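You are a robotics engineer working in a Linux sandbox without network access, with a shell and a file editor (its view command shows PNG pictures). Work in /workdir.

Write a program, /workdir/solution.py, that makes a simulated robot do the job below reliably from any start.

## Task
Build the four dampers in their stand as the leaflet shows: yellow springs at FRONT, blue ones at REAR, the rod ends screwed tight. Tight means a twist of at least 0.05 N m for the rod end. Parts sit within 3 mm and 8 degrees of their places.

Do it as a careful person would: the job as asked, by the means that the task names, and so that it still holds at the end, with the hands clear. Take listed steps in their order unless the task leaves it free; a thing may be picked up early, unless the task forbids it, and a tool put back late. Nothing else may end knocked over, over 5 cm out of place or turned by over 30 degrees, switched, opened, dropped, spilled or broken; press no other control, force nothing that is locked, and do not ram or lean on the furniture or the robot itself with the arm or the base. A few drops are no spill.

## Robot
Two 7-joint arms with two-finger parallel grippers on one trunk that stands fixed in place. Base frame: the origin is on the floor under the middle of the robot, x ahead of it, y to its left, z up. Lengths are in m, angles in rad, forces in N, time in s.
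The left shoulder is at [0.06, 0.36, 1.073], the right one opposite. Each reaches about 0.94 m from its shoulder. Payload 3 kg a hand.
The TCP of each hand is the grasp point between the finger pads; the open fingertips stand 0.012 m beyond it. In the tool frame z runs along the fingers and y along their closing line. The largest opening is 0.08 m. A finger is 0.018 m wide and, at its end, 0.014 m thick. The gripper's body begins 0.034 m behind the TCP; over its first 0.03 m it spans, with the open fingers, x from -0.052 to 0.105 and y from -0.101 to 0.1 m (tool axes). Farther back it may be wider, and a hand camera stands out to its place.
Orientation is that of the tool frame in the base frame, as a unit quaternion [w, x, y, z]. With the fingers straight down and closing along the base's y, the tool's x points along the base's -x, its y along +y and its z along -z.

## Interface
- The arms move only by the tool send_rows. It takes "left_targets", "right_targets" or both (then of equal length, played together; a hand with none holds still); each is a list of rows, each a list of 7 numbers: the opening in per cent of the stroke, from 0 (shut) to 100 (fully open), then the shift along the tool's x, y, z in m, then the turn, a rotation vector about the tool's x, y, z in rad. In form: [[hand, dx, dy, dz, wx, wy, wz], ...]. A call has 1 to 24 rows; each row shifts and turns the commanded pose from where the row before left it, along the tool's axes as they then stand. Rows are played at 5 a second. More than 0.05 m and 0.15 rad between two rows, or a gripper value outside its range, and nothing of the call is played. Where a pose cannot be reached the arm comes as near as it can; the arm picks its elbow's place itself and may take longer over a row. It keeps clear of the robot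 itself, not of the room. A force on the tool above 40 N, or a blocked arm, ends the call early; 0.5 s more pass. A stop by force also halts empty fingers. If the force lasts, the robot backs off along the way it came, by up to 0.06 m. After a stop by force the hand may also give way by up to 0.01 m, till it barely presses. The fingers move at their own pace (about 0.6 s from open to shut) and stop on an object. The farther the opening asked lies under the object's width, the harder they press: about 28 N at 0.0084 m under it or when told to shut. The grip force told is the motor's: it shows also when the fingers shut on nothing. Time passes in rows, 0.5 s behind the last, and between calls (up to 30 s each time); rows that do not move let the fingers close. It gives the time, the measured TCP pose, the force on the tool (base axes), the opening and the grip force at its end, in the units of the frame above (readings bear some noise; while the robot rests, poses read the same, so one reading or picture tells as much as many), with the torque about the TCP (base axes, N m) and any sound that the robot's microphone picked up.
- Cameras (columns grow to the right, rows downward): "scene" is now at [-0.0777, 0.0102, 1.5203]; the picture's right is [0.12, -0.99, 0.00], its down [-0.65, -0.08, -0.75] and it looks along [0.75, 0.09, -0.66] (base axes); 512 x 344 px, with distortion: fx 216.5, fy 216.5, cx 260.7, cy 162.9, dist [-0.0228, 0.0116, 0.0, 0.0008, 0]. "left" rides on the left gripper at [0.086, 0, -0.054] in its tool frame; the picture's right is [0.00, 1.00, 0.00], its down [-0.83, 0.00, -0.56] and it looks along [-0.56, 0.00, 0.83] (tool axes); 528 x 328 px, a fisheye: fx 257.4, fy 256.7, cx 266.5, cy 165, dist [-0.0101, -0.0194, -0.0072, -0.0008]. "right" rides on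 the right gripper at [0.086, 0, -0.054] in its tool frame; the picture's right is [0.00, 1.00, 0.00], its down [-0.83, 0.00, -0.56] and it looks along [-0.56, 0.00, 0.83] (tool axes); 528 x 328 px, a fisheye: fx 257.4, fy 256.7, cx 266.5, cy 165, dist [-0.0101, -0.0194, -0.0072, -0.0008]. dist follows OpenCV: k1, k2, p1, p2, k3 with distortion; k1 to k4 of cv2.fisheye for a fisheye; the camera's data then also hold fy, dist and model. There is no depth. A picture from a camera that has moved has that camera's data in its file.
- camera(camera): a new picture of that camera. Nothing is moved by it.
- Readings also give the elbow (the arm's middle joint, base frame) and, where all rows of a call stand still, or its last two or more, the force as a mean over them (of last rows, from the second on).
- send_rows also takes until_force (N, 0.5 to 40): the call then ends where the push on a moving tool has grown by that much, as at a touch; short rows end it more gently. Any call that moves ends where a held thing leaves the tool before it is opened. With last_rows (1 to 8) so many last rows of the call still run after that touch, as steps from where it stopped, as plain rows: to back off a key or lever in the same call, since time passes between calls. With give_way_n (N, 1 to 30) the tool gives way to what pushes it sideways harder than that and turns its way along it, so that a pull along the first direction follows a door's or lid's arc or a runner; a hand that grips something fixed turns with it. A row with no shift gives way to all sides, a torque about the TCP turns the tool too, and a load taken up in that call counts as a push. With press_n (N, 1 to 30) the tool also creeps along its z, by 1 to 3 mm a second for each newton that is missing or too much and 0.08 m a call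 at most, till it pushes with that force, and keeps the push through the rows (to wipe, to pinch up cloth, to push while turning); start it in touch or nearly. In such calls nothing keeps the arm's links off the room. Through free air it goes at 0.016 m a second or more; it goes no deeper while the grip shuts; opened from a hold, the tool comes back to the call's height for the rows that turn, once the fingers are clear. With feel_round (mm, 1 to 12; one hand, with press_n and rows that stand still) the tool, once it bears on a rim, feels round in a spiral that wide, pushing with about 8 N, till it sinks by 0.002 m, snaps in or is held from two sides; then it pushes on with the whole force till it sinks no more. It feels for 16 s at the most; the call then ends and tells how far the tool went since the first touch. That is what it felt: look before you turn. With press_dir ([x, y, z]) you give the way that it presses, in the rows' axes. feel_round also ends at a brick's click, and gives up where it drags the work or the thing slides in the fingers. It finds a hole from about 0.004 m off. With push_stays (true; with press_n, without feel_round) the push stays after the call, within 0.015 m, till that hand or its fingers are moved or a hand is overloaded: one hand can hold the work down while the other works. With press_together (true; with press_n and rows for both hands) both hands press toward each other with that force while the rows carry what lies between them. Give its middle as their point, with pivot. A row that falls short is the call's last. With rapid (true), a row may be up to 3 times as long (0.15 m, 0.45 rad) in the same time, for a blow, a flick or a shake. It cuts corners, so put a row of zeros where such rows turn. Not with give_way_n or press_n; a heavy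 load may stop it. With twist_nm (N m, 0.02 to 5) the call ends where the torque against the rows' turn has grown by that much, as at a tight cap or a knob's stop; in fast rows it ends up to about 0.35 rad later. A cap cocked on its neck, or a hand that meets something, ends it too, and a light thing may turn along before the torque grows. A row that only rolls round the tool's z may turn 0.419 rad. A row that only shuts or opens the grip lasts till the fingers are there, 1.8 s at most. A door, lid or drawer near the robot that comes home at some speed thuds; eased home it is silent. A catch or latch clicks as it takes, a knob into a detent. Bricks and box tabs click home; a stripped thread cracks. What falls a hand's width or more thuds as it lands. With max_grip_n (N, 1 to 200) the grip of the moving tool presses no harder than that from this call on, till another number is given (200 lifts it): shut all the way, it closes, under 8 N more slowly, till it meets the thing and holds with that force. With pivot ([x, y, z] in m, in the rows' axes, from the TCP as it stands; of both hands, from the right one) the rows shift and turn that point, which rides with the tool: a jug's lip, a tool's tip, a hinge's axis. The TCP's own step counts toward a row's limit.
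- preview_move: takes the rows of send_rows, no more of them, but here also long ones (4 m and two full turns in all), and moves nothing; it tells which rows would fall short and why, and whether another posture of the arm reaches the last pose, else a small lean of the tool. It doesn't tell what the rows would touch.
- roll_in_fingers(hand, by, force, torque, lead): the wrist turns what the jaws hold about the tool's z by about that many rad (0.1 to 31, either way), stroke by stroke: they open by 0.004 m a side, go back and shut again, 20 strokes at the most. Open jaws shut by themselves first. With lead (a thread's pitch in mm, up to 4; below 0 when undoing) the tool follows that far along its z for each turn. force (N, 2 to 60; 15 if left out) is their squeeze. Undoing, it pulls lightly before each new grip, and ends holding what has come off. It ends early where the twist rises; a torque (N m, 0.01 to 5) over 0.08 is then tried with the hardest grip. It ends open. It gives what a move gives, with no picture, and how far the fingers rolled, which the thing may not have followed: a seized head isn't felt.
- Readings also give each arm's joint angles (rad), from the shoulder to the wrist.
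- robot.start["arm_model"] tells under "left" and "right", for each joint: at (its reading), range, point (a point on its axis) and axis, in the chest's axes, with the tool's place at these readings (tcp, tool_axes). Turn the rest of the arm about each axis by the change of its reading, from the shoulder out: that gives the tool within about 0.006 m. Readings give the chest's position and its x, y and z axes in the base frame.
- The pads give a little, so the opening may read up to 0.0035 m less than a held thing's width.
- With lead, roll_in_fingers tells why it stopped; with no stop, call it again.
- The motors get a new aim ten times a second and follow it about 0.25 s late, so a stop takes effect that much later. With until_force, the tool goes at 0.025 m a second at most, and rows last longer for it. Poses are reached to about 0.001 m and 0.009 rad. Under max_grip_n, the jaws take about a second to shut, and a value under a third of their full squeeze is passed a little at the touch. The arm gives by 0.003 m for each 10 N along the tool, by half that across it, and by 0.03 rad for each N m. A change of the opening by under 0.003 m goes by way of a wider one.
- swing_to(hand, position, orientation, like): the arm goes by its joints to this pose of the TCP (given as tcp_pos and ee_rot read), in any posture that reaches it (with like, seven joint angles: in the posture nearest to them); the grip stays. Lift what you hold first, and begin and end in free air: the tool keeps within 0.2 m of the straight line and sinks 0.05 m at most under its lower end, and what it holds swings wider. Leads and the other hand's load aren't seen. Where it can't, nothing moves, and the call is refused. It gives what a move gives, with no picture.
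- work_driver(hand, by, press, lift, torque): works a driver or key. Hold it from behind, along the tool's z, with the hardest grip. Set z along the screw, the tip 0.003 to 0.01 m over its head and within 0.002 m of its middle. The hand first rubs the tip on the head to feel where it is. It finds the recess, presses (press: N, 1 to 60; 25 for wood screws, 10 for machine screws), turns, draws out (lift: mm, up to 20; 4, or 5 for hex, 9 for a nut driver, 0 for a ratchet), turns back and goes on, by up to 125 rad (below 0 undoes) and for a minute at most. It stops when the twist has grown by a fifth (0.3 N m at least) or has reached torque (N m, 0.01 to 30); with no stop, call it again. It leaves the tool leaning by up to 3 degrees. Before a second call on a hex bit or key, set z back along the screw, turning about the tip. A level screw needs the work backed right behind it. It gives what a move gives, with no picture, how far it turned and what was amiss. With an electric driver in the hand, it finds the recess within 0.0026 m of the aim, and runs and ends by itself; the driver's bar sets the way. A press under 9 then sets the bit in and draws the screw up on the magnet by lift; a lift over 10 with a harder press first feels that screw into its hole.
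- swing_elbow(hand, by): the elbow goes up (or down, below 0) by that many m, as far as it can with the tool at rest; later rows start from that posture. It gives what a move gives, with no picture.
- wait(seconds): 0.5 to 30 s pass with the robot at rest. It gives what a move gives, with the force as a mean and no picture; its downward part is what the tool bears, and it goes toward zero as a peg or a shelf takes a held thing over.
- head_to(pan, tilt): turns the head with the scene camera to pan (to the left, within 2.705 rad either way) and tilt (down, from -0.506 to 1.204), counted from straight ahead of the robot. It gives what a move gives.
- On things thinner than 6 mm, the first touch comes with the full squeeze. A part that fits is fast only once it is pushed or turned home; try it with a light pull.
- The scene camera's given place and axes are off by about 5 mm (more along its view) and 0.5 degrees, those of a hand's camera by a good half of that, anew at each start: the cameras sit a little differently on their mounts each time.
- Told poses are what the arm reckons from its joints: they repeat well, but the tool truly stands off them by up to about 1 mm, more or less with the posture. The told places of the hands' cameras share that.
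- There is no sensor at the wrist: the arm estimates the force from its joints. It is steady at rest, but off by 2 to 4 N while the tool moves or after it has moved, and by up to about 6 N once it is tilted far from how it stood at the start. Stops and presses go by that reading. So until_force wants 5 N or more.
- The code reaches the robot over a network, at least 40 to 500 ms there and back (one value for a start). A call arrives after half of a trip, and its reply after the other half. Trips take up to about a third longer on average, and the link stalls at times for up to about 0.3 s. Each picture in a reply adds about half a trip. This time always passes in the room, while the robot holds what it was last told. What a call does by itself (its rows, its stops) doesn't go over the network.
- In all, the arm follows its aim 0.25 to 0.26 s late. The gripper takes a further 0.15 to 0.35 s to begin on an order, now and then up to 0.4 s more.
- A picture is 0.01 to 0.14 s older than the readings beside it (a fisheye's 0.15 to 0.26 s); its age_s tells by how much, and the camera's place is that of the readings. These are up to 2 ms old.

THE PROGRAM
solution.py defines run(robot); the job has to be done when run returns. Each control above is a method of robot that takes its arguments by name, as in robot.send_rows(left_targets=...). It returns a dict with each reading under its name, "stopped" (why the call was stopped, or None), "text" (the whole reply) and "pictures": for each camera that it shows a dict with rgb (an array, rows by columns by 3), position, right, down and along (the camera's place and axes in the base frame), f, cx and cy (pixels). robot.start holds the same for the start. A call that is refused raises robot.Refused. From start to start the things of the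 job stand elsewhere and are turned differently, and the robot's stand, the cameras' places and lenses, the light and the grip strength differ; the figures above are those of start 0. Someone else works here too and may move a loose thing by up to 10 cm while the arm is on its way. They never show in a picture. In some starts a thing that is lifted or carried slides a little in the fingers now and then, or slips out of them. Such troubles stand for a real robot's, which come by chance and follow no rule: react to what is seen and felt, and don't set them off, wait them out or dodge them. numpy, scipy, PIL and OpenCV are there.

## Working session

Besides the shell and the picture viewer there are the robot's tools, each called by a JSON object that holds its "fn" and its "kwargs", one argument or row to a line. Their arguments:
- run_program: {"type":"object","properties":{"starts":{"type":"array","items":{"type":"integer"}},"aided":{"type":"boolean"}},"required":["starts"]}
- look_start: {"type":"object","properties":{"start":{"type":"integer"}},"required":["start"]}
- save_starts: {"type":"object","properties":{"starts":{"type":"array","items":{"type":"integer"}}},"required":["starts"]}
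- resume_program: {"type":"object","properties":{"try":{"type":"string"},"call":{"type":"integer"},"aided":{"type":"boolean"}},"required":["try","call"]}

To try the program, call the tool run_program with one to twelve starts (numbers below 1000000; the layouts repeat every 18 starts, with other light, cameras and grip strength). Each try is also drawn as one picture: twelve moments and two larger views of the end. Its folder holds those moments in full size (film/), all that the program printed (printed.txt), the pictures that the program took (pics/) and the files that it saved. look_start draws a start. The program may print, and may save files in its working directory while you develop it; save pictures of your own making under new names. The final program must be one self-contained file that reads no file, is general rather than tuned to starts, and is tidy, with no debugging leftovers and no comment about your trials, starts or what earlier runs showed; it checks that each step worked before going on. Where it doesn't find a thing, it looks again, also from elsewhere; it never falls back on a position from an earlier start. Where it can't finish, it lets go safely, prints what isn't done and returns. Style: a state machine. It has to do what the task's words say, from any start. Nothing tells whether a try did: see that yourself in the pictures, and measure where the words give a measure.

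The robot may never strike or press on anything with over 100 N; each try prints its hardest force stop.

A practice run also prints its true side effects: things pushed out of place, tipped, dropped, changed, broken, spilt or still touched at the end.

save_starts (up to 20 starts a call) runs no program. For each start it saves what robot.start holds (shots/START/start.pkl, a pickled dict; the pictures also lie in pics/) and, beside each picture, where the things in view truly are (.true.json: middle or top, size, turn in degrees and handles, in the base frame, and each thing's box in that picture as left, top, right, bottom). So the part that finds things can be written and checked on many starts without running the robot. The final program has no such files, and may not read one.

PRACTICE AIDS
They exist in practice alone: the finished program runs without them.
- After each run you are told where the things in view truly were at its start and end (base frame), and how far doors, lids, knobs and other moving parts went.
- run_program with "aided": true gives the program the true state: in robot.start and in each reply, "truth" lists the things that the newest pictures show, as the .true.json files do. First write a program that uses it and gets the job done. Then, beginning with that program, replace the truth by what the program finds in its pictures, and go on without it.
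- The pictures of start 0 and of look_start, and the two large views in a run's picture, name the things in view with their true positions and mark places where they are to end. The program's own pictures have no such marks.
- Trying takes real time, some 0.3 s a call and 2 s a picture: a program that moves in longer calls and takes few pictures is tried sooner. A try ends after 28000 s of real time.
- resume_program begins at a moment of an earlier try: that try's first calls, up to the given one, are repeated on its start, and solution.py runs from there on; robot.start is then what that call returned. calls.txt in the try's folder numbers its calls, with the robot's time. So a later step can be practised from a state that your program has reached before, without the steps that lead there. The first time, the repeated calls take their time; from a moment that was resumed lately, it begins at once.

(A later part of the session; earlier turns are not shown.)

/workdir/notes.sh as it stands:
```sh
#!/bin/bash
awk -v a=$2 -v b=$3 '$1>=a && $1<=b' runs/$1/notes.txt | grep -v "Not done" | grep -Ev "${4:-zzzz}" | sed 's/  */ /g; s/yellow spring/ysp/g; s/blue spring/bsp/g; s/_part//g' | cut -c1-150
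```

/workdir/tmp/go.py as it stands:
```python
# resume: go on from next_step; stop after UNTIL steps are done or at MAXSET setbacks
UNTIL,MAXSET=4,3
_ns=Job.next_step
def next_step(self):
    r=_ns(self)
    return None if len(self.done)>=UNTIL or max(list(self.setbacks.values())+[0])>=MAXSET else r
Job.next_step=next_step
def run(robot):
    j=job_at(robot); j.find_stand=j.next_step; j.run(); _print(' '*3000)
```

```bash
cd /workdir; ./notes.sh 045_start11 0 999 "examine|next_seat" | head -50
```

```text
474 find_stray body 1 measure_stray fit body m 0.68 [573.9 127.7 756.3] yaw -4 lean 98 err [-1 0 -1] y-101 t97
474 find_stray body 1 GRASP hold_out left [573.9 127.7 756.3] cost 1.7 open 28 -3/0 -90/89 [650. 37.8 930.4] w 80.0
477 pick body 1 pick fit body m 0.40 [575.9 128.2 756.3] yaw -4 lean 98 err [ 1 1 -1] y-101 t97
481 pick body 1 GRASP hold_out left [575.9 128.2 756.3] cost 1.7 open 28 -3/0 -90/89 [650. 37.8 930.4] w 16.6
486 hold_out body 1 measure_lug fit body m 0.60 [651. 37.6 930.4] yaw 46 lean 7 err [ 0 -1 1] y-133 t7
492 take_over body 1 take_over fit body m 0.58 [650.1 37.9 930.2] yaw 46 lean 6 err [0 1 1] y-133 t7
497 take_over body 1 GRASP hold_out right [650.1 37.9 930.2] cost 1.1 open 28 -4/10 40/11 [764.7 63.6 748.9] w 16.5
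506 insert body 1 held [12.8 0.2 66.3] lean 0.4 err [0 1 1] y-89 t0
508 insert body 1 high 1.0
512 check body 1 check bes body m 0.71 [765.5 63.4 748. ] yaw 90 lean 0 err [ 1 1 -1] y-89 t0
541 find_stray body 0 measure_stray fit body m 0.81 [ 625.3 -173.7 757.5] yaw 91 lean 97 err [0 0 1] y-1 t97
541 find_stray body 0 GRASP hold_out left [ 625.3 -173.7 757.5] cost 3.5 open 28 -88/0 89/-89 [650. 37.4 930.3] w 80.0
546 pick body 0 pick fit body m 0.73 [ 625.2 -173.2 757.4] yaw 91 lean 97 err [0 0 1] y-1 t97
550 pick body 0 GRASP hold_out left [ 625.2 -173.2 757.4] cost 3.5 open 28 -88/0 89/-89 [650. 37.4 930.3] w 16.6
555 hold_out body 0 measure_lug fit body m 0.39 [652.5 39.5 929.6] yaw 141 lean 9 err [1 2 0] y-158 t7
561 take_over body 0 take_over fit body m 0.56 [651.3 36.1 930.1] yaw 141 lean 6 err [0 1 1] y-158 t7
566 take_over body 0 GRASP hold_out right [651.3 36.1 930.1] cost 4.1 open 28 50/33 0/28 [764.7 119.6 748.9] w 16.5
575 insert body 0 held [34.4 1.4 60.1] lean 1.2 err [0 1 0] y151 t1
579 PRINT STOP stopped in row 6 (right hand): the force on the tool changed by as much as was asked
579 insert body 0 high 11.7
581 insert body 0 held [34. -0.7 60.2] lean 0.9 err [1 0 0] y150 t1
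584 PRINT STOP stopped in row 6 (right hand): the force on the tool changed by as much as was asked
584 insert body 0 high 10.4
586 insert body 0 held [34.7 -0.3 60.1] lean 0.8 err [0 0 0] y158 t3
589 PRINT STOP stopped in row 6 (right hand): the force on the tool changed by as much as was asked
589 insert body 0 high 10.6
591 insert body 0 held [35.3 -0.6 59.7] lean 1.2 err [1 1 0] y142 t4
593 PRINT STOP stopped in row 6 (right hand): the force on the tool changed by as much as was asked
593 insert body 0 high 9.9
595 insert body 0 held [35. -0.4 60. ] lean 0.6 err [1 0 0] y165 t6
599 PRINT STOP stopped in row 6 (right hand): the force on the tool changed by as much as was asked
599 insert body 0 high 10.4
601 insert body 0 held [39.1 -0.9 56.8] lean 5.9 err [0 0 0] y133 t7
603 PRINT STOP stopped in row 6 (right hand): the force on the tool changed by as much as was asked
603 insert body 0 high 10.6
605 insert body 0 held [33.8 -1.1 60. ] lean 6.0 err [ 2 -1 0] y149 t5
607 PRINT STOP stopped in row 6 (right hand): the force on the tool changed by as much as was asked
607 insert body 0 high 10.4
609 insert body 0 held [43.3 -2.2 52.7] lean 9.9 err [-1 -1 0] y149 t12
612 PRINT STOP stopped in row 6 (right hand): the force on the tool changed by as much as was asked
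612 insert body 0 high 11.2
614 insert body 0 held [33.4 -1.3 60. ] lean 10.9 err [3 0 0] y149 t4
616 PRINT STOP stopped in row 6 (right hand): the force on the tool changed by as much as was asked
616 insert body 0 high 9.8
618 insert body 0 held [41.8 -2. 53. ] lean 8.4 err [0 0 1] y148 t16
620 PRINT STOP stopped in row 6 (right hand): the force on the tool changed by as much as was asked
620 insert body 0 high 11.6
622 insert body 0 held [47.5 -2.9 48.2] lean 6.0 err [-1 0 1] y148 t10
625 PRINT STOP stopped in row 6 (right hand): the force on the tool changed by as much as was asked
625 insert body 0 high 11.4
```

```bash
cd /workdir && ls && wc -l src/*.py && cat mk.sh show.sh notes.sh res.sh && ls runs | tail -20
```

```text
crop.py
dev
mk.sh
mont.py
notes.sh
pics
res.sh
runs
shots
show.sh
solution.py
src
src_old
start0
sum.sh
tmp
   67 src/c0.py
   56 src/p0.py
  191 src/p1.py
  237 src/p2.py
  272 src/p3.py
  606 src/p4.py
 1429 total
#!/bin/bash
cd /workdir; cat src/p0.py src/c0.py src/p1.py $(ls src/p2.py 2>/dev/null) src/p3.py "$@" > solution.py; python3 -c "import ast;ast.parse(open('solution.py').read())"
#!/bin/bash
R=${1:-$(ls -d runs/* | tail -1)}
grep -Ev "^ *$|Not done" $R/printed.txt | cut -c1-${2:-300}
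#!/bin/bash
awk -v a=$2 -v b=$3 '$1>=a && $1<=b' runs/$1/notes.txt | grep -v "Not done" | grep -Ev "${4:-zzzz}" | sed 's/  */ /g; s/yellow spring/ysp/g; s/blue spring/bsp/g; s/_part//g' | cut -c1-150
#!/bin/bash
# res.sh run call until maxset state extras...
python3 dev/mkres.py $1 $2; sed "s/%UNTIL%/$3/; s/%MAXSET%/$4/; s/%STATE%/$5/" dev/go.py > tmp/go.py; shift 5
./mk.sh src/p4.py dev/spy.py dev/dbg.py tmp/res.py tmp/go.py "$@"
032_start3
033_start3
034_start3
034_start7
035_start3
036_start7
037_start1
037_start2
038_start1
039_start0
040_start10
040_start11
041_start0
041_start11
041_start18
041_start29
042_start10
043_start10
044_start10
045_start11
```

```bash
cd /workdir && cat src/p4.py
```

```text
# ---------------------------------------------------------------- the job

class Job:
    """The state machine. Each state is a method that gives the next state."""

    def __init__(self, robot):
        self.robot = robot
        self.arms = {hand: Arm(robot, hand) for hand in HANDS}
        self.arm = self.arms["left"]
        self.stand = {}  # the stand's x, y, z and yaw, as each arm sees them
        self.step = STEPS[0]
        self.done = set()
        self.setbacks = Counter()
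        self.stock = []  # the parts seen on the bench
        self.pegs = []  # the parts as they have stood in their trays
        self.grasp = None
        self.after_pick = None  # the state that takes over the picked part
        self.held = None  # the part between the fingers, in the tool frame
        self.eye = None  # the rod end that is being screwed down

    def run(self):
        state = self.find_stand
        while state:
            try:
                state = state()
            except (Trouble, self.robot.Refused) as trouble:
                print(f"{state.__name__}: {trouble}")
                if state == self.finish:
                    break
                self.setbacks[self.step] += 1
                state = self.recover if self.setbacks[self.step] < PATIENCE + 4 else self.finish
        for what, socket in STEPS:
            if (what, socket) not in self.done:
                print(f"Not done: {what} of damper {socket + 1}, counted from FRONT.")
        if len(self.done) == len(STEPS):
            print("All four dampers are built and tight.")

    # ------------------------------------------------------------ what is where

    def seat(self, kind, socket, view=None):
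        """A part where it belongs. A view ties that place to the arm's present posture."""
        stand = self.stand[self.arm.hand]
        if view:
            seen, _, share = fit_stand([view], stand, STAND_ONLY)
            stand = seen if share > 0.45 else stand
        axes = turn(UP * (stand[3] + np.pi / 2))
        return Part(kind, stand[:3] + axes @ [(1.5 - socket) * SOCKET_PITCH, 0, KINDS[kind].seat], axes)

    def built(self, socket):
        """The kinds in a socket, from the bottom up."""
        return [kind for kind in KINDS if (kind, socket) in self.done]

    def obstacles(self, part, open_socket=None):
        """Points of all that a hand with this part must miss, but for what stands in one socket."""
        stand = self.stand[self.arm.hand]
        plate = shifts_within(PLATE_HALF * [1, 1, 0], 0.0104, turn(UP * stand[3])) - 2 * BLOCK_HALF[2] * UP
        leaflet = BENCH_MIDDLE + [BENCH_HALF[0] + 0.01, 0, 0.15] + shifts_within((0, 0.22, 0.15), 0.02)
        points = [stand[:3] + plate, leaflet]
        points += [other.hull() for other in self.stock if other is not part]
        for peg in self.pegs:
            if not part.stands() or np.linalg.norm(peg.foot - part.foot) > 0.15:
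                base = np.r_[peg.foot[:2], BENCH_MIDDLE[2] + TRAY_HEIGHT]
                points += [base + shifts_within((1, 1, 0), 1 / 3, peg.axes * TRAY_RIM), [base + UP * TRAY_HEIGHT]]
        for socket in range(4):
            points.append(self.seat("body", socket).at(-KINDS["body"].seat) + shifts_within((0.013, 0.013, 0), 0.013))
            points += [self.seat(kind, socket).hull() for kind in self.built(socket) if socket != open_socket]
        return np.concatenate(points)

    def hand_for(self, place):
        """The arm that reaches a place more easily."""
        return max(HANDS, key=lambda hand: self.arms[hand].slack(place, tool_axes()))

    # ------------------------------------------------------------ looking

    def survey(self):
        """Pictures of this arm's half of the bench, from other places after each setback."""
        side, attempt, views = SIDE[self.arm.hand], self.setbacks[self.step], []
        self.arm.rise()
        self.arm.opening = STROKE
        for ahead, aside, yaw in ((-0.155, 0.36, 0.0), (-0.04, 0.26, -0.3), (-0.12, 0.1, 0.0)):
            place = BENCH_MIDDLE + [ahead, aside * side, 0.24] + 0.04 * min(attempt, 1) * heading(2.4 * attempt)
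            self.arm.travel(place, tool_axes(yaw * side + 0.4 * np.sin(2 * attempt), 0.05))
            views.append(self.arm.look())
        return views

    def without_dampers(self, views):
        """Blinds views to what is built already."""
        for view, socket in product(views, range(4)):
            if self.built(socket):
                view.hide(np.concatenate([self.seat(kind, socket).hull(0.004) for kind in self.built(socket)]))
        return views

    def spot(self, views, kind, floor, leans):
        middle = BENCH_MIDDLE + [0, 0.45 * BENCH_HALF[1] * SIDE[self.arm.hand], 0]
        return spot_parts(views, resting_poses(kind, floor, leans), middle, BENCH_HALF * [1, 0.55])

    def take_stock(self, hand):
        """Notes the parts in the trays on one side of the bench. Gives the views."""
        self.use(hand)
        views = self.without_dampers(self.survey())
        self.stock = [part for part in self.stock if KINDS[part.kind].hand != hand]
        for kind in KINDS:
            if KINDS[kind].hand == hand and any(step[0] == kind and step not in self.done for step in STEPS):
                self.stock += tray_row(self.spot(views, kind, self.stand[hand][2] + KINDS[kind].tray, [0]))
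        self.pegs += [part for part in self.stock
                      if all(np.linalg.norm(part.foot - peg.foot) > 0.01 for peg in self.pegs)]
        return views

    def look_round(self, place):
        """Pictures of a place from three sides."""
        arm, views = self.arm, []
        arm.rise()
        arm.opening = STROKE
        for yaw in arm.azimuth(place) + np.array([-0.9, 0, 0.9]) + 0.3 * np.sin(2 * self.setbacks[self.step]):
            spot, axes = np.r_[place[:2], CARRY_HEIGHT] - 0.015 * heading(yaw), tool_axes(yaw, 0.1)
            arm.travel(spot - heading(arm.azimuth(spot)) * max(0.02 - arm.slack(spot, axes), 0), axes)
            views.append(arm.look())
        return views

    def next_seat(self, kind, socket, view):
        """Where a part goes on the damper as it stands in this view, which has to be about upright."""
        seat, below = self.seat(kind, socket, view), self.built(socket)[:3]
        if not below:
            return seat
        top = Part(below[-1], seat.at(KINDS[below[-1]].seat - KINDS[kind].seat), seat.axes)
        if view.sees(top.hull()).mean() < 0.7:
            return seat
        found = best_match([view], [top], shifts_within((0.002, 0.002, 0), 0.0005))
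        if found.match < 0.35:
            raise Trouble("the damper does not stand upright")
        if top.kind != "cup":
            return seat
        found = fit_part([view], found, np.array([0.001, 0.001, 0.0002, 0.01, 0.01, 0.0]))
        return seat.posed(seat.foot + 0.7 * (found.foot - top.foot) * [1, 1, 0])

    def measure_held(self, view):
        """Finds how the part sits in the fingers: it may have slid or tipped since it was taken."""
        place, axes = self.arm.pose()
        part = self.held.posed(place - axes @ self.grasp.axes.T @ self.grasp.place, axes @ self.grasp.axes.T)
        frame = turn(UP * self.arm.yaw_of(place, axes))
        pivot = (place - part.foot) @ part.axes[:, 2]
        if part.kind == "cup":
            part = Part("cup", part.foot, part.axes, HELD_CUP)
        found = best_match([view], [part], shifts_within((0.0015, 0.001, 0.0005), 0.0005, frame))
        tips = np.arange(-12, 13) * 0.025 if part.length > 0.03 else [0]
        slid = best_match([view], [part.turned(turn(frame[:, 1] * tip), pivot) for tip in tips],
                          shifts_within((0, 0.001, 0.014), 0.0005, frame) - UP * 0.01)
        if slid.match > found.match + 0.1:
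            found = fit_part([view], slid, np.array([0.0003, 0.0005, 0.002, 0.01, 0.02, 0.0]), frame, pivot)
        else:
            tip = 0.0008 / max(pivot, 0.01)
            found = fit_part([view], part, np.array([0.0004, 0.0005, 0.0003, 0.01, tip, 0.0]), frame, pivot)
        if found.match > 0.35:
            self.note_held(found)

    # ------------------------------------------------------------ handling

    def use(self, hand):
        """Gives the bench to one arm."""
        self.arm, other = self.arms[hand], self.arms[OTHER[hand]]
        if np.linalg.norm(other.aim - self.arm.aim) < 0.15:
            other.set_jaws(self.grasp.opening)
            other.move(other.aim - 0.12 * other.axes[:, 2], step=0.01)
        other.park()
        if self.held is None and abs(self.arm.read("joint angles")[2]) > 0.7:
            self.arm.park()
        return self.arm

    def in_hand(self):
        place, axes = self.arm.pose()
        return self.held.posed(place + axes @ self.held.foot, axes @ self.held.axes)

    def note_held(self, part):
        place, axes = self.arm.pose()
        self.held = part.posed((part.foot - place) @ axes, axes.T @ part.axes)

    def close_on(self, grasp):
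        """Brings a hand that hovers over a part to its grasp and shuts it."""
        arm, place = self.arms[grasp.hand], grasp.hand_at(grasp.part)[0]
        arm.move(place, step=0.005, until_force=15)
        arm.settle(place)
        arm.set_jaws(KINDS[grasp.part.kind].jaws[2])
        if not arm.holds(grasp):
            raise Trouble(f"the fingers did not get the {grasp.part.kind}")
        self.arm, self.grasp = arm, grasp
        self.note_held(grasp.part)

    def check_grip(self):
        if not self.arm.holds(self.grasp):
            raise Trouble(f"the {self.held.kind} slipped out of the fingers")

    def lift_out(self):
        self.arm.move(self.arm.aim + UP * 0.03, step=0.008)
        self.check_grip()

    def carry_low(self, place, axes):
        """Carries the part to a pose. It stays low while it has room, so that it cannot fall far."""
        arm, obstacles, hull = self.arm, self.obstacles(self.grasp.part), self.held.hull()
        level = np.r_[place[:2], arm.aim[2]]

        def has_room(pose):
            return (arm.slack(*pose) > 0.012 and clearance(*pose, arm.width(), obstacles) > 0.007
                    and cdist(pose[0] + hull @ pose[1].T, obstacles).min() > 0.012)

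        def route(bend):
            poses = [(spot, arm.axes) for spot in np.linspace(arm.aim, bend, 5)]
            poses += zip(np.linspace(bend, level, 41), arm.turning(level, axes, 40))
            free = list(takewhile(has_room, poses))
            left_over = np.linalg.norm(free[-1][0] - level) if len(free) > 5 else np.inf
            return left_over + 0.5 * np.linalg.norm(bend - arm.aim), bend, free

        sidesteps = [arm.aim + 0.04 * heading(angle) for angle in middles(0, 2 * np.pi, 12)]
        cost, bend, free = min(map(route, [arm.aim] + sidesteps), key=lambda found: found[0])
        trays_known = len(self.pegs) in (8, 16)
        if trays_known and cost < np.linalg.norm(level - arm.aim):
            arm.move(bend, step=0.01)
            arm.move(*free[-1], step=0.02)
            self.check_grip()
        if np.linalg.norm(level - arm.aim) < 0.003:
            arm.move(place, axes)
        else:
            arm.travel(place, axes)

    def let_go(self):
        """Takes the load off the part, then opens."""
        self.arm.push(self.arm.pose()[0] + UP * 0.0004)
        self.arm.set_jaws(KINDS[self.held.kind].jaws[0])
        self.held = None

    def set_down(self, goal):
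        axes = self.grasp.hand_at(goal)[1]
        place = goal.foot - axes @ self.held.foot
        self.arm.travel(place + UP * 0.03, axes)
        self.arm.settle(place + UP * 0.016)
        self.arm.lower(place)
        self.let_go()
        self.arm.rise()

    def lifts_damper(self, socket):
        """Tries with a light pull whether the rod end has taken the thread."""
        arm, rest = self.arm, self.arm.pose()[0]
        arm.push(rest + UP * 0.005)
        view = arm.look()
        body = self.seat("body", socket, view)
        shape = [np.add(KINDS[kind].shape[0], [(KINDS[kind].seat - KINDS["body"].seat) / MM, 0, 0, 0, 0])
                 for kind in self.built(socket)]
        found = best_match([view], [Part("body", body.foot, body.axes, shape)],
                           shifts_within((0.0005, 0.0015, 0.004), 0.0005) + UP * 0.0025)
        if found.match < 0.3:
            raise Trouble("the damper does not stand upright")
        lifted = found.foot[2] - body.foot[2] > 0.0022
        if lifted:
            arm.lower(rest)
        return lifted

    # ------------------------------------------------------------ planning

    def plan_to_seat(self, part, giving=None):
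        """Plans to put a part on the step's damper; giving is the grasp of a hand that holds it out."""
        goals = self.seat(*self.step).spins(2 if part.kind == "body" else 36)
        giver = giving and hand_hull(*giving.hand_at(part), KINDS[part.kind].jaws[1])
        arm = self.arms[OTHER[giving.hand] if giving else self.hand_for(part.foot)]
        return plan_grasp(arm, part, top_grips(part, bool(giving)), goals, self.obstacles(part, self.step[1]), giver)

    def plan_to_pass(self, part):
        """Plans to take up a fallen part by its lower end and to hold its top out to the other hand."""
        obstacles, grasps, plans = self.obstacles(part), [], []
        ways = [part, part.turned(turn(UP * np.pi), part.length / 2)] if "spring" in part.kind else [part]
        for arm, way in product(self.arms.values(), ways):
            grips = fallen_grips(way, KINDS[part.kind].low_grip, 0.1 if part.kind == "rod end" else 0.4)
            grasps += rate_grips(arm, way, grips, obstacles)
        for grasp in sorted(grasps, key=lambda grasp: grasp.cost):
            if plans and grasp.cost + 8 > min(cheapest(plans).cost, WORST_COST):
                break
            pitch = np.clip(np.arctan2(-grasp.axes[2, 0], -grasp.axes[2, 2]), -np.pi / 2, np.pi / 2)
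            axes = tool_axes(-SIDE[grasp.hand] * np.sign(pitch) * np.pi / 2, pitch) @ grasp.axes.T
            goal = part.posed(MEETING_PLACE - axes @ grasp.place, axes)
            plans.append(grasp._replace(goal=goal, cost=grasp.cost + self.plan_to_seat(goal, grasp).cost))
        return cheapest(plans)

    def plan_to_shift(self, part):
        """Plans to lay a fallen part that is hard to get at on a clear spot, its top away from the robot."""
        obstacles, middle, plans = self.obstacles(part), part.length / 2, []
        height = BENCH_MIDDLE[2] + part.at(middle)[2] - part.hull()[:, 2].min()
        spots = np.r_[MEETING_PLACE[:2], height] + shifts_within((0.02, 0.12, 0), 0.02)
        spot = spots[(cdist(spots, obstacles).min(1).clip(0, 0.07) + 0.1 * spots[:, 0]).argmax()]
        skews = [0, -0.3, 0.3, -0.6, 0.6, -0.9, 0.9] + [-1.57, 1.57] * (part.kind != "body")
        for arm, skew in product(self.arms.values(), skews if part.lies() else [0]):
            goals = [part.turned(turn(UP * (yaw - skew - part.bearing()))) for yaw in (-0.7, 0, 0.7)]
            goals = [goal.posed(goal.foot + spot - goal.at(middle)) for goal in goals]
< truncated lines 291-306 >
... find_stand(self):
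        """Measures the stand with one arm, and with it the mount of that arm's camera."""
        arm = self.use("left" if "right" in self.stand else "right")
        guess = spot_stand(self.survey())
        if guess is None:
            raise Trouble("the stand is not seen")
        side, views = SIDE[arm.hand], []
        for yaw, pitch, back in ((0, 0.4, 0.09), (0.9, 0, 0.02), (0, -0.25, 0.02), (-1.3, 0.2, 0.05), (-2.4, 0, 0.01)):
            arm.move(guess[:3] + [-0.01, 0.02 * side, 0.135] - back * heading(yaw * side), tool_axes(yaw * side, pitch))
            views.append(arm.look())
        stand, mount, share = fit_stand(views, guess, STAND_AND_MOUNT)
        if share < 0.72:
            raise Trouble("the stand is not seen clearly")
        self.stand[arm.hand], arm.mount = stand, mount
        self.setbacks.clear()
        return self.next_step if len(self.stand) == 2 else self.find_stand

    def next_step(self):
        """Takes the stages in their order. Within a stage, a step that keeps failing waits for the others."""
        given_up = [socket for (_, socket), count in self.setbacks.items() if count >= PATIENCE]
        for stage in STAGES:
            steps = [step for step in stage if step not in self.done and step[1] not in given_up]
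            if steps:
                self.step = min(steps, key=lambda step: self.setbacks[step] > 3)
                return {"tightening": self.find_eye, "inspection": self.inspect}.get(self.step[0], self.find_part)
        return self.finish

    def find_part(self):
        kind = self.step[0]
        if not any(part.kind == kind for part in self.stock):
            self.take_stock(KINDS[kind].hand)
        grasps = [self.plan_to_seat(part) for part in self.stock if part.kind == kind]
        if not grasps or self.setbacks[self.step] % 3 == 2:
            return self.find_stray
        self.grasp, self.after_pick = cheapest(grasps), self.carry_part
        return self.pick_part

    def find_stray(self):
        """Searches the whole bench for a part that has fallen or been moved."""
        kind, own = self.step[0], KINDS[self.step[0]].hand
        for hand in sorted(HANDS, key=lambda hand: hand != own):
            views = self.take_stock(hand)
            guesses = [guess for floor in (0, TRAY_HEIGHT - 0.002)
                       for guess in self.spot(views, kind, BENCH_MIDDLE[2] + floor, KINDS[kind].fallen)]
            for guess in sorted(guesses, key=lambda part: -part.match)[:3]:
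                part = measure_stray(self.without_dampers(self.look_round(guess.at(guess.length / 2))), guess)
                if part.match > KINDS[kind].match:
                    self.stock = [other for other in self.stock if np.linalg.norm(other.foot - part.foot) > 0.015]
                    self.grasp, self.after_pick = self.plan_for_stray(part)
                    if self.grasp.cost < WORST_COST:
                        return self.pick_part
        raise Trouble(f"no {kind} is seen that a hand can get at")

    # ------------------------------------------------------------ states: putting a part on

    def pick_part(self):
        grasp, part = self.grasp, self.grasp.part
        if grasp.cost > WORST_COST:
            raise Trouble(f"there is no room to take the {part.kind}")
        arm = self.use(grasp.hand)
        self.stock = [other for other in self.stock if other is not part]
        place, axes = grasp.hand_at(part)
        above = part.at(part.length + 0.03) - place if part.stands() else UP * 0.04
        arm.rise()
        arm.opening = grasp.opening
        arm.travel(place + above, axes)
        views = [arm.look()]
        found = best_match(views, [part], shifts_within((0.004, 0.004, 0), 0.0005))
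        spread = np.array([0.002, 0.002, 0.0002, 0.002, 0.002, 0.05 * part.lies()])
        found = fit_part(views, found, spread, pivot=part.length / 2)
        if found.match < min(KINDS[part.kind].match, part.match) - 0.08:
            raise Trouble(f"the {part.kind} is no longer where it was")
        place, axes = grasp.hand_at(found)
        arm.move(place + 0.7 * above, axes)
        self.close_on(grasp._replace(part=found))
        return self.after_pick

    def carry_part(self):
        axes = self.grasp.hand_at(self.grasp.goal)[1]
        self.lift_out()
        self.carry_low(self.seat(*self.step).at(KINDS[self.step[0]].entry + 0.03) - axes @ self.held.foot, axes)
        self.check_grip()
        return self.insert_part

    def insert_part(self):
        """Lowers the part to its seat; where it catches, looks again and tries a little to the side."""
        arm, (kind, socket) = self.arm, self.step
        entry, axes = KINDS[kind].entry, arm.axes
        nudges = [(0, 0, 0), (0, 0, 0), (1, 0, 0), (-1, 0, 0), (0, 1, 0), (0, -1, 0), (2, 0, 0), (-2, 0, 0)]
        if kind == "body":
            nudges[1:1] = [(0, 0, twist) for twist in (1, -1, 2, -2)]
        for ahead, aside, twist in nudges:
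            view = arm.look()
            self.measure_held(view)
            if self.in_hand().lean() > 0.06:
                axes = tipped(axes @ self.held.axes[:, 2]).T @ axes
            turned = turn(UP * 0.14 * twist) @ axes
            place = (self.next_seat(kind, socket, view).foot - turned @ self.held.foot
                     + turn(UP * arm.yaw_of(arm.aim, axes)) @ [ahead, aside, 0] * 0.0013)
            arm.settle(place + UP * (entry + 0.005), turned)
            high = arm.lower(place)
            self.check_grip()
            if high < 0.003 and (kind != "rod end" or self.lifts_damper(socket)):
                self.let_go()
                return self.check_part
            arm.move(place + UP * (max(entry, high) + 0.02), step=0.005)
        raise Trouble(f"the {kind} does not go in")

    def check_part(self):
        arm, (kind, socket) = self.arm, self.step
        arm.move(np.r_[arm.aim[:2], CARRY_HEIGHT - 0.035], step=0.008)
        view = arm.look()
        seat = self.seat(kind, socket, view)
        found = best_match([view], seat.spins(12 if kind == "rod end" else 1, np.pi),
                           shifts_within((0.0015, 0.0015, 0.001), 0.0005))
        if found.match < KINDS[kind].match - 0.1:
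            raise Trouble(f"the {kind} is not seen in its place")
        self.done.add(self.step)
        return self.next_step

    # ------------------------------------------------------------ states: screwing a rod end down

    def measure_eye(self):
        """Looks at the step's rod end with the nearer arm. Gives it and how far it is screwed down."""
        place = self.seat("rod end", self.step[1]).foot
        self.use(self.hand_for(place))
        views = self.look_round(place)
        seat = self.seat("rod end", self.step[1], views[1])
        eye = best_match(views, seat.spins(24, np.pi), shifts_within((0.0015, 0.0015, 0.003), 0.0005) - UP * 0.002)
        eye = fit_part(views, eye, np.array([0.0005, 0.0005, 0.001, 0.005, 0.005, 0.1]))
        if eye.match < 0.5:
            raise Trouble("the rod end is not seen on its rod")
        return eye, seat.foot[2] - eye.foot[2]

    def find_eye(self):
        self.eye, _ = self.measure_eye()
        self.arm.set_gap(RUNNING_GAP)
        return self.run_down

    def run_down(self):
        """Turns the rod end till it is snug, with the jaws as a spanner that is lifted off between half turns."""
        arm, socket = self.arm, self.step[1]
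        first = arm.middle_yaw(self.eye.foot) + 2.5
        yaw, sunk = self.eye.yaw(), self.seat("rod end", socket).foot[2] - self.eye.foot[2]
        for _ in range(24):
            yaw, height = first - (first - yaw) % np.pi, 0.029 - np.clip(sunk, 0, THREAD_TRAVEL)
            arm.move(self.seat("rod end", socket).at(height + 0.014), tool_axes(yaw), swing=0.14)
            view = arm.look()
            seat = self.next_seat("rod end", socket, view)
            eye = best_match([view], seat.spins(24, np.pi), shifts_within((0.002, 0.002, 0.003), 0.0005) - UP * 0.002)
            if abs(wrap(eye.yaw() - yaw, np.pi)) > 0.4:
                yaw = eye.yaw()
                continue
            place = seat.at(height)
            arm.settle(place + UP * 0.011)
            arm.push(place + UP * 0.005)
            if arm.pose()[0][2] - arm.aim[2] > 0.0018:
                raise Trouble("the jaws do not go over the rod end's eye")
            arm.move(place, step=0.003)
            while yaw > first - 3.55 and arm.twist() < SNUG and arm.width() < 0.0128:
                angle = arm.roll(min(0.3 if arm.twist() > 0.016 else 0.7, yaw - first + 3.6))
                yaw, sunk = yaw - angle, sunk + angle * THREAD_LEAD
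            snug = arm.twist() >= SNUG or arm.width() >= 0.0128
            yaw = self.ease_off(0.35)
            if snug:
                return self.tighten
            arm.move(place + UP * 0.014, step=0.004)
        raise Trouble("the rod end does not run down")

    def ease_off(self, play):
        """Turns the jaws back till they bear no load, then to the middle of their play. Gives their yaw."""
        arm = self.arm
        for _ in range(12):
            if arm.read("grasp_force") < 1.5:
                break
            arm.roll(-0.1)
        yaw = arm.yaw_of(arm.aim, arm.axes) + play
        arm.move(arm.aim, tool_axes(yaw))
        return yaw

    def tighten(self):
        """Turns on with narrower jaws till two readings in a row show the full twist."""
        arm, twists = self.arm, [0.0]
        last = arm.middle_yaw(arm.aim) - 2.55
        arm.set_gap(TIGHTENING_GAP)
        while min(twists[-2:]) < TIGHT and arm.width() < 0.0128 and arm.yaw_of(arm.aim, arm.axes) > last:
            arm.roll(0.08 if twists[-1] > 0.05 else 0.2)
            twists.append(arm.twist())
        self.ease_off(0.2)
        arm.move(arm.aim + UP * 0.014, step=0.004)
        if min(twists[-2:]) < 0.9 * TIGHT:
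            raise Trouble("the rod end is not tight yet")
        self.done.add(self.step)
        return self.next_step

    def inspect(self):
        if self.measure_eye()[1] < THREAD_TRAVEL - 0.0015:
            self.done.discard(("tightening", self.step[1]))
            raise Trouble("the rod end is not all the way down")
        self.done.add(self.step)
        return self.next_step

    # ------------------------------------------------------------ states: after a mishap

    def recover(self):
        """Frees the hand: what it still holds goes back where it came from."""
        arm = self.use(self.arm.hand)
        if self.held is not None and arm.holds(self.grasp):
            if self.after_pick == self.straighten:
                self.let_go()
            else:
                self.set_down(self.grasp.part)
        self.held = None
        arm.set_jaws(max(arm.opening, arm.width() + 0.008, 0.02) if arm.opening < 0.03 else arm.opening)
        arm.rise()
        self.stock = [part for part in self.stock if part.kind != self.step[0]]
        return self.examine if len(self.stand) == 2 else self.find_stand

    def examine(self):
        """Finds out what the step's socket holds, whether that is seated and whether it stands upright."""
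        socket = self.step[1]
        self.use(self.hand_for(self.seat("body", socket).foot))
        hinge = self.seat("body", socket).at(0.0055)
        views = self.look_round(hinge)
        kinds = [kind for kind in KINDS if (kind, socket) in STEPS][:len(self.built(socket)) + 1]
        for kind in reversed(kinds):
            seat = self.seat(kind, socket)
            part, middle = find_on_damper(views, seat, hinge), seat.length / 2
            if part.match < KINDS[kind].match:
                self.done -= {(kind, socket), ("tightening", socket)}
                continue
            axis = part.at(middle) - hinge
            lean, high = np.arccos(unit(axis)[2]), np.linalg.norm(axis) - (seat.at(middle) - hinge)[2]
            if self.setbacks[self.step] >= PATIENCE:
                break
            if high > 0.003 + 0.015 * lean and kind == self.step[0] != "rod end":
                self.grasp, self.after_pick = self.plan_to_seat(part), self.carry_part
                return self.pick_part
            self.done.add((kind, socket))
            if lean > 0.04:
                top = self.seat(self.built(socket)[:3][-1], socket)
                leaning = top.turned(tipped(axis), hinge[2] - top.foot[2])
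                self.grasp = plan_grasp(self.arm, leaning, top_grips(leaning), [top], self.obstacles(top, socket))
                self.after_pick = self.straighten
                return self.pick_part
            break
        return self.next_step

    def straighten(self):
        """Swings a leaning damper upright by its top."""
        place, axes = self.grasp.hand_at(self.grasp.goal)
        self.arm.move(place + UP * 0.003, axes, step=0.002, swing=0.03)
        self.arm.lower(place)
        self.let_go()
        self.setbacks[self.step] += 1
        return self.examine

    def hold_out(self):
        """Turns a fallen part's top toward the other hand."""
        self.lift_out()
        self.arm.travel(MEETING_PLACE, tool_axes())
        self.arm.move(*self.grasp.hand_at(self.grasp.goal))
        self.check_grip()
        if self.held.kind == "body":
            self.note_held(measure_lug(self.arm.look(), self.in_hand()))
        return self.take_over

    def take_over(self):
        """The other hand measures the part that is held out, and takes it from its top."""
        taker, part, views = self.arms[OTHER[self.arm.hand]], self.in_hand(), []
        taker.opening = self.grasp.opening
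        for yaw in np.array([-2.3, -1.57, -0.8]) * SIDE[taker.hand]:
            taker.move(part.at(part.length + 0.06), tipped(part.axes[:, 2]) @ tool_axes(yaw))
            views.append(taker.look())
        found = best_match(views, [part], shifts_within((0.004, 0.004, 0.004), 0.0008))
        found = fit_part(views, found, np.array([0.002, 0.002, 0.002, 0.03, 0.03, 0.0]), pivot=part.length / 2)
        giving = self.grasp._replace(place=-self.held.foot @ self.held.axes, axes=self.held.axes.T)
        grasp = self.plan_to_seat(found if found.match > 0.4 else part, giving)
        if grasp.cost > WORST_COST:
            raise Trouble(f"there is no room to take the {part.kind} over")
        place, axes = grasp.hand_at(grasp.part)
        taker.move(taker.aim, axes)
        taker.move(place + 0.03 * grasp.part.axes[:, 2], step=0.01)
        self.close_on(grasp)
        self.grasp = grasp._replace(part=grasp.goal.posed(np.r_[MEETING_PLACE[:2], BENCH_MIDDLE[2]]))  # to put it down
        self.use(taker.hand)
        return self.carry_part

    def lay_aside(self):
        self.set_down(self.grasp.goal)
        self.setbacks[self.step] += 1
        return self.next_step

    def finish(self):
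        if self.held is not None:
            self.recover()
        self.use(self.arm.hand).park()


def run(robot):
    Job(robot).run()
```

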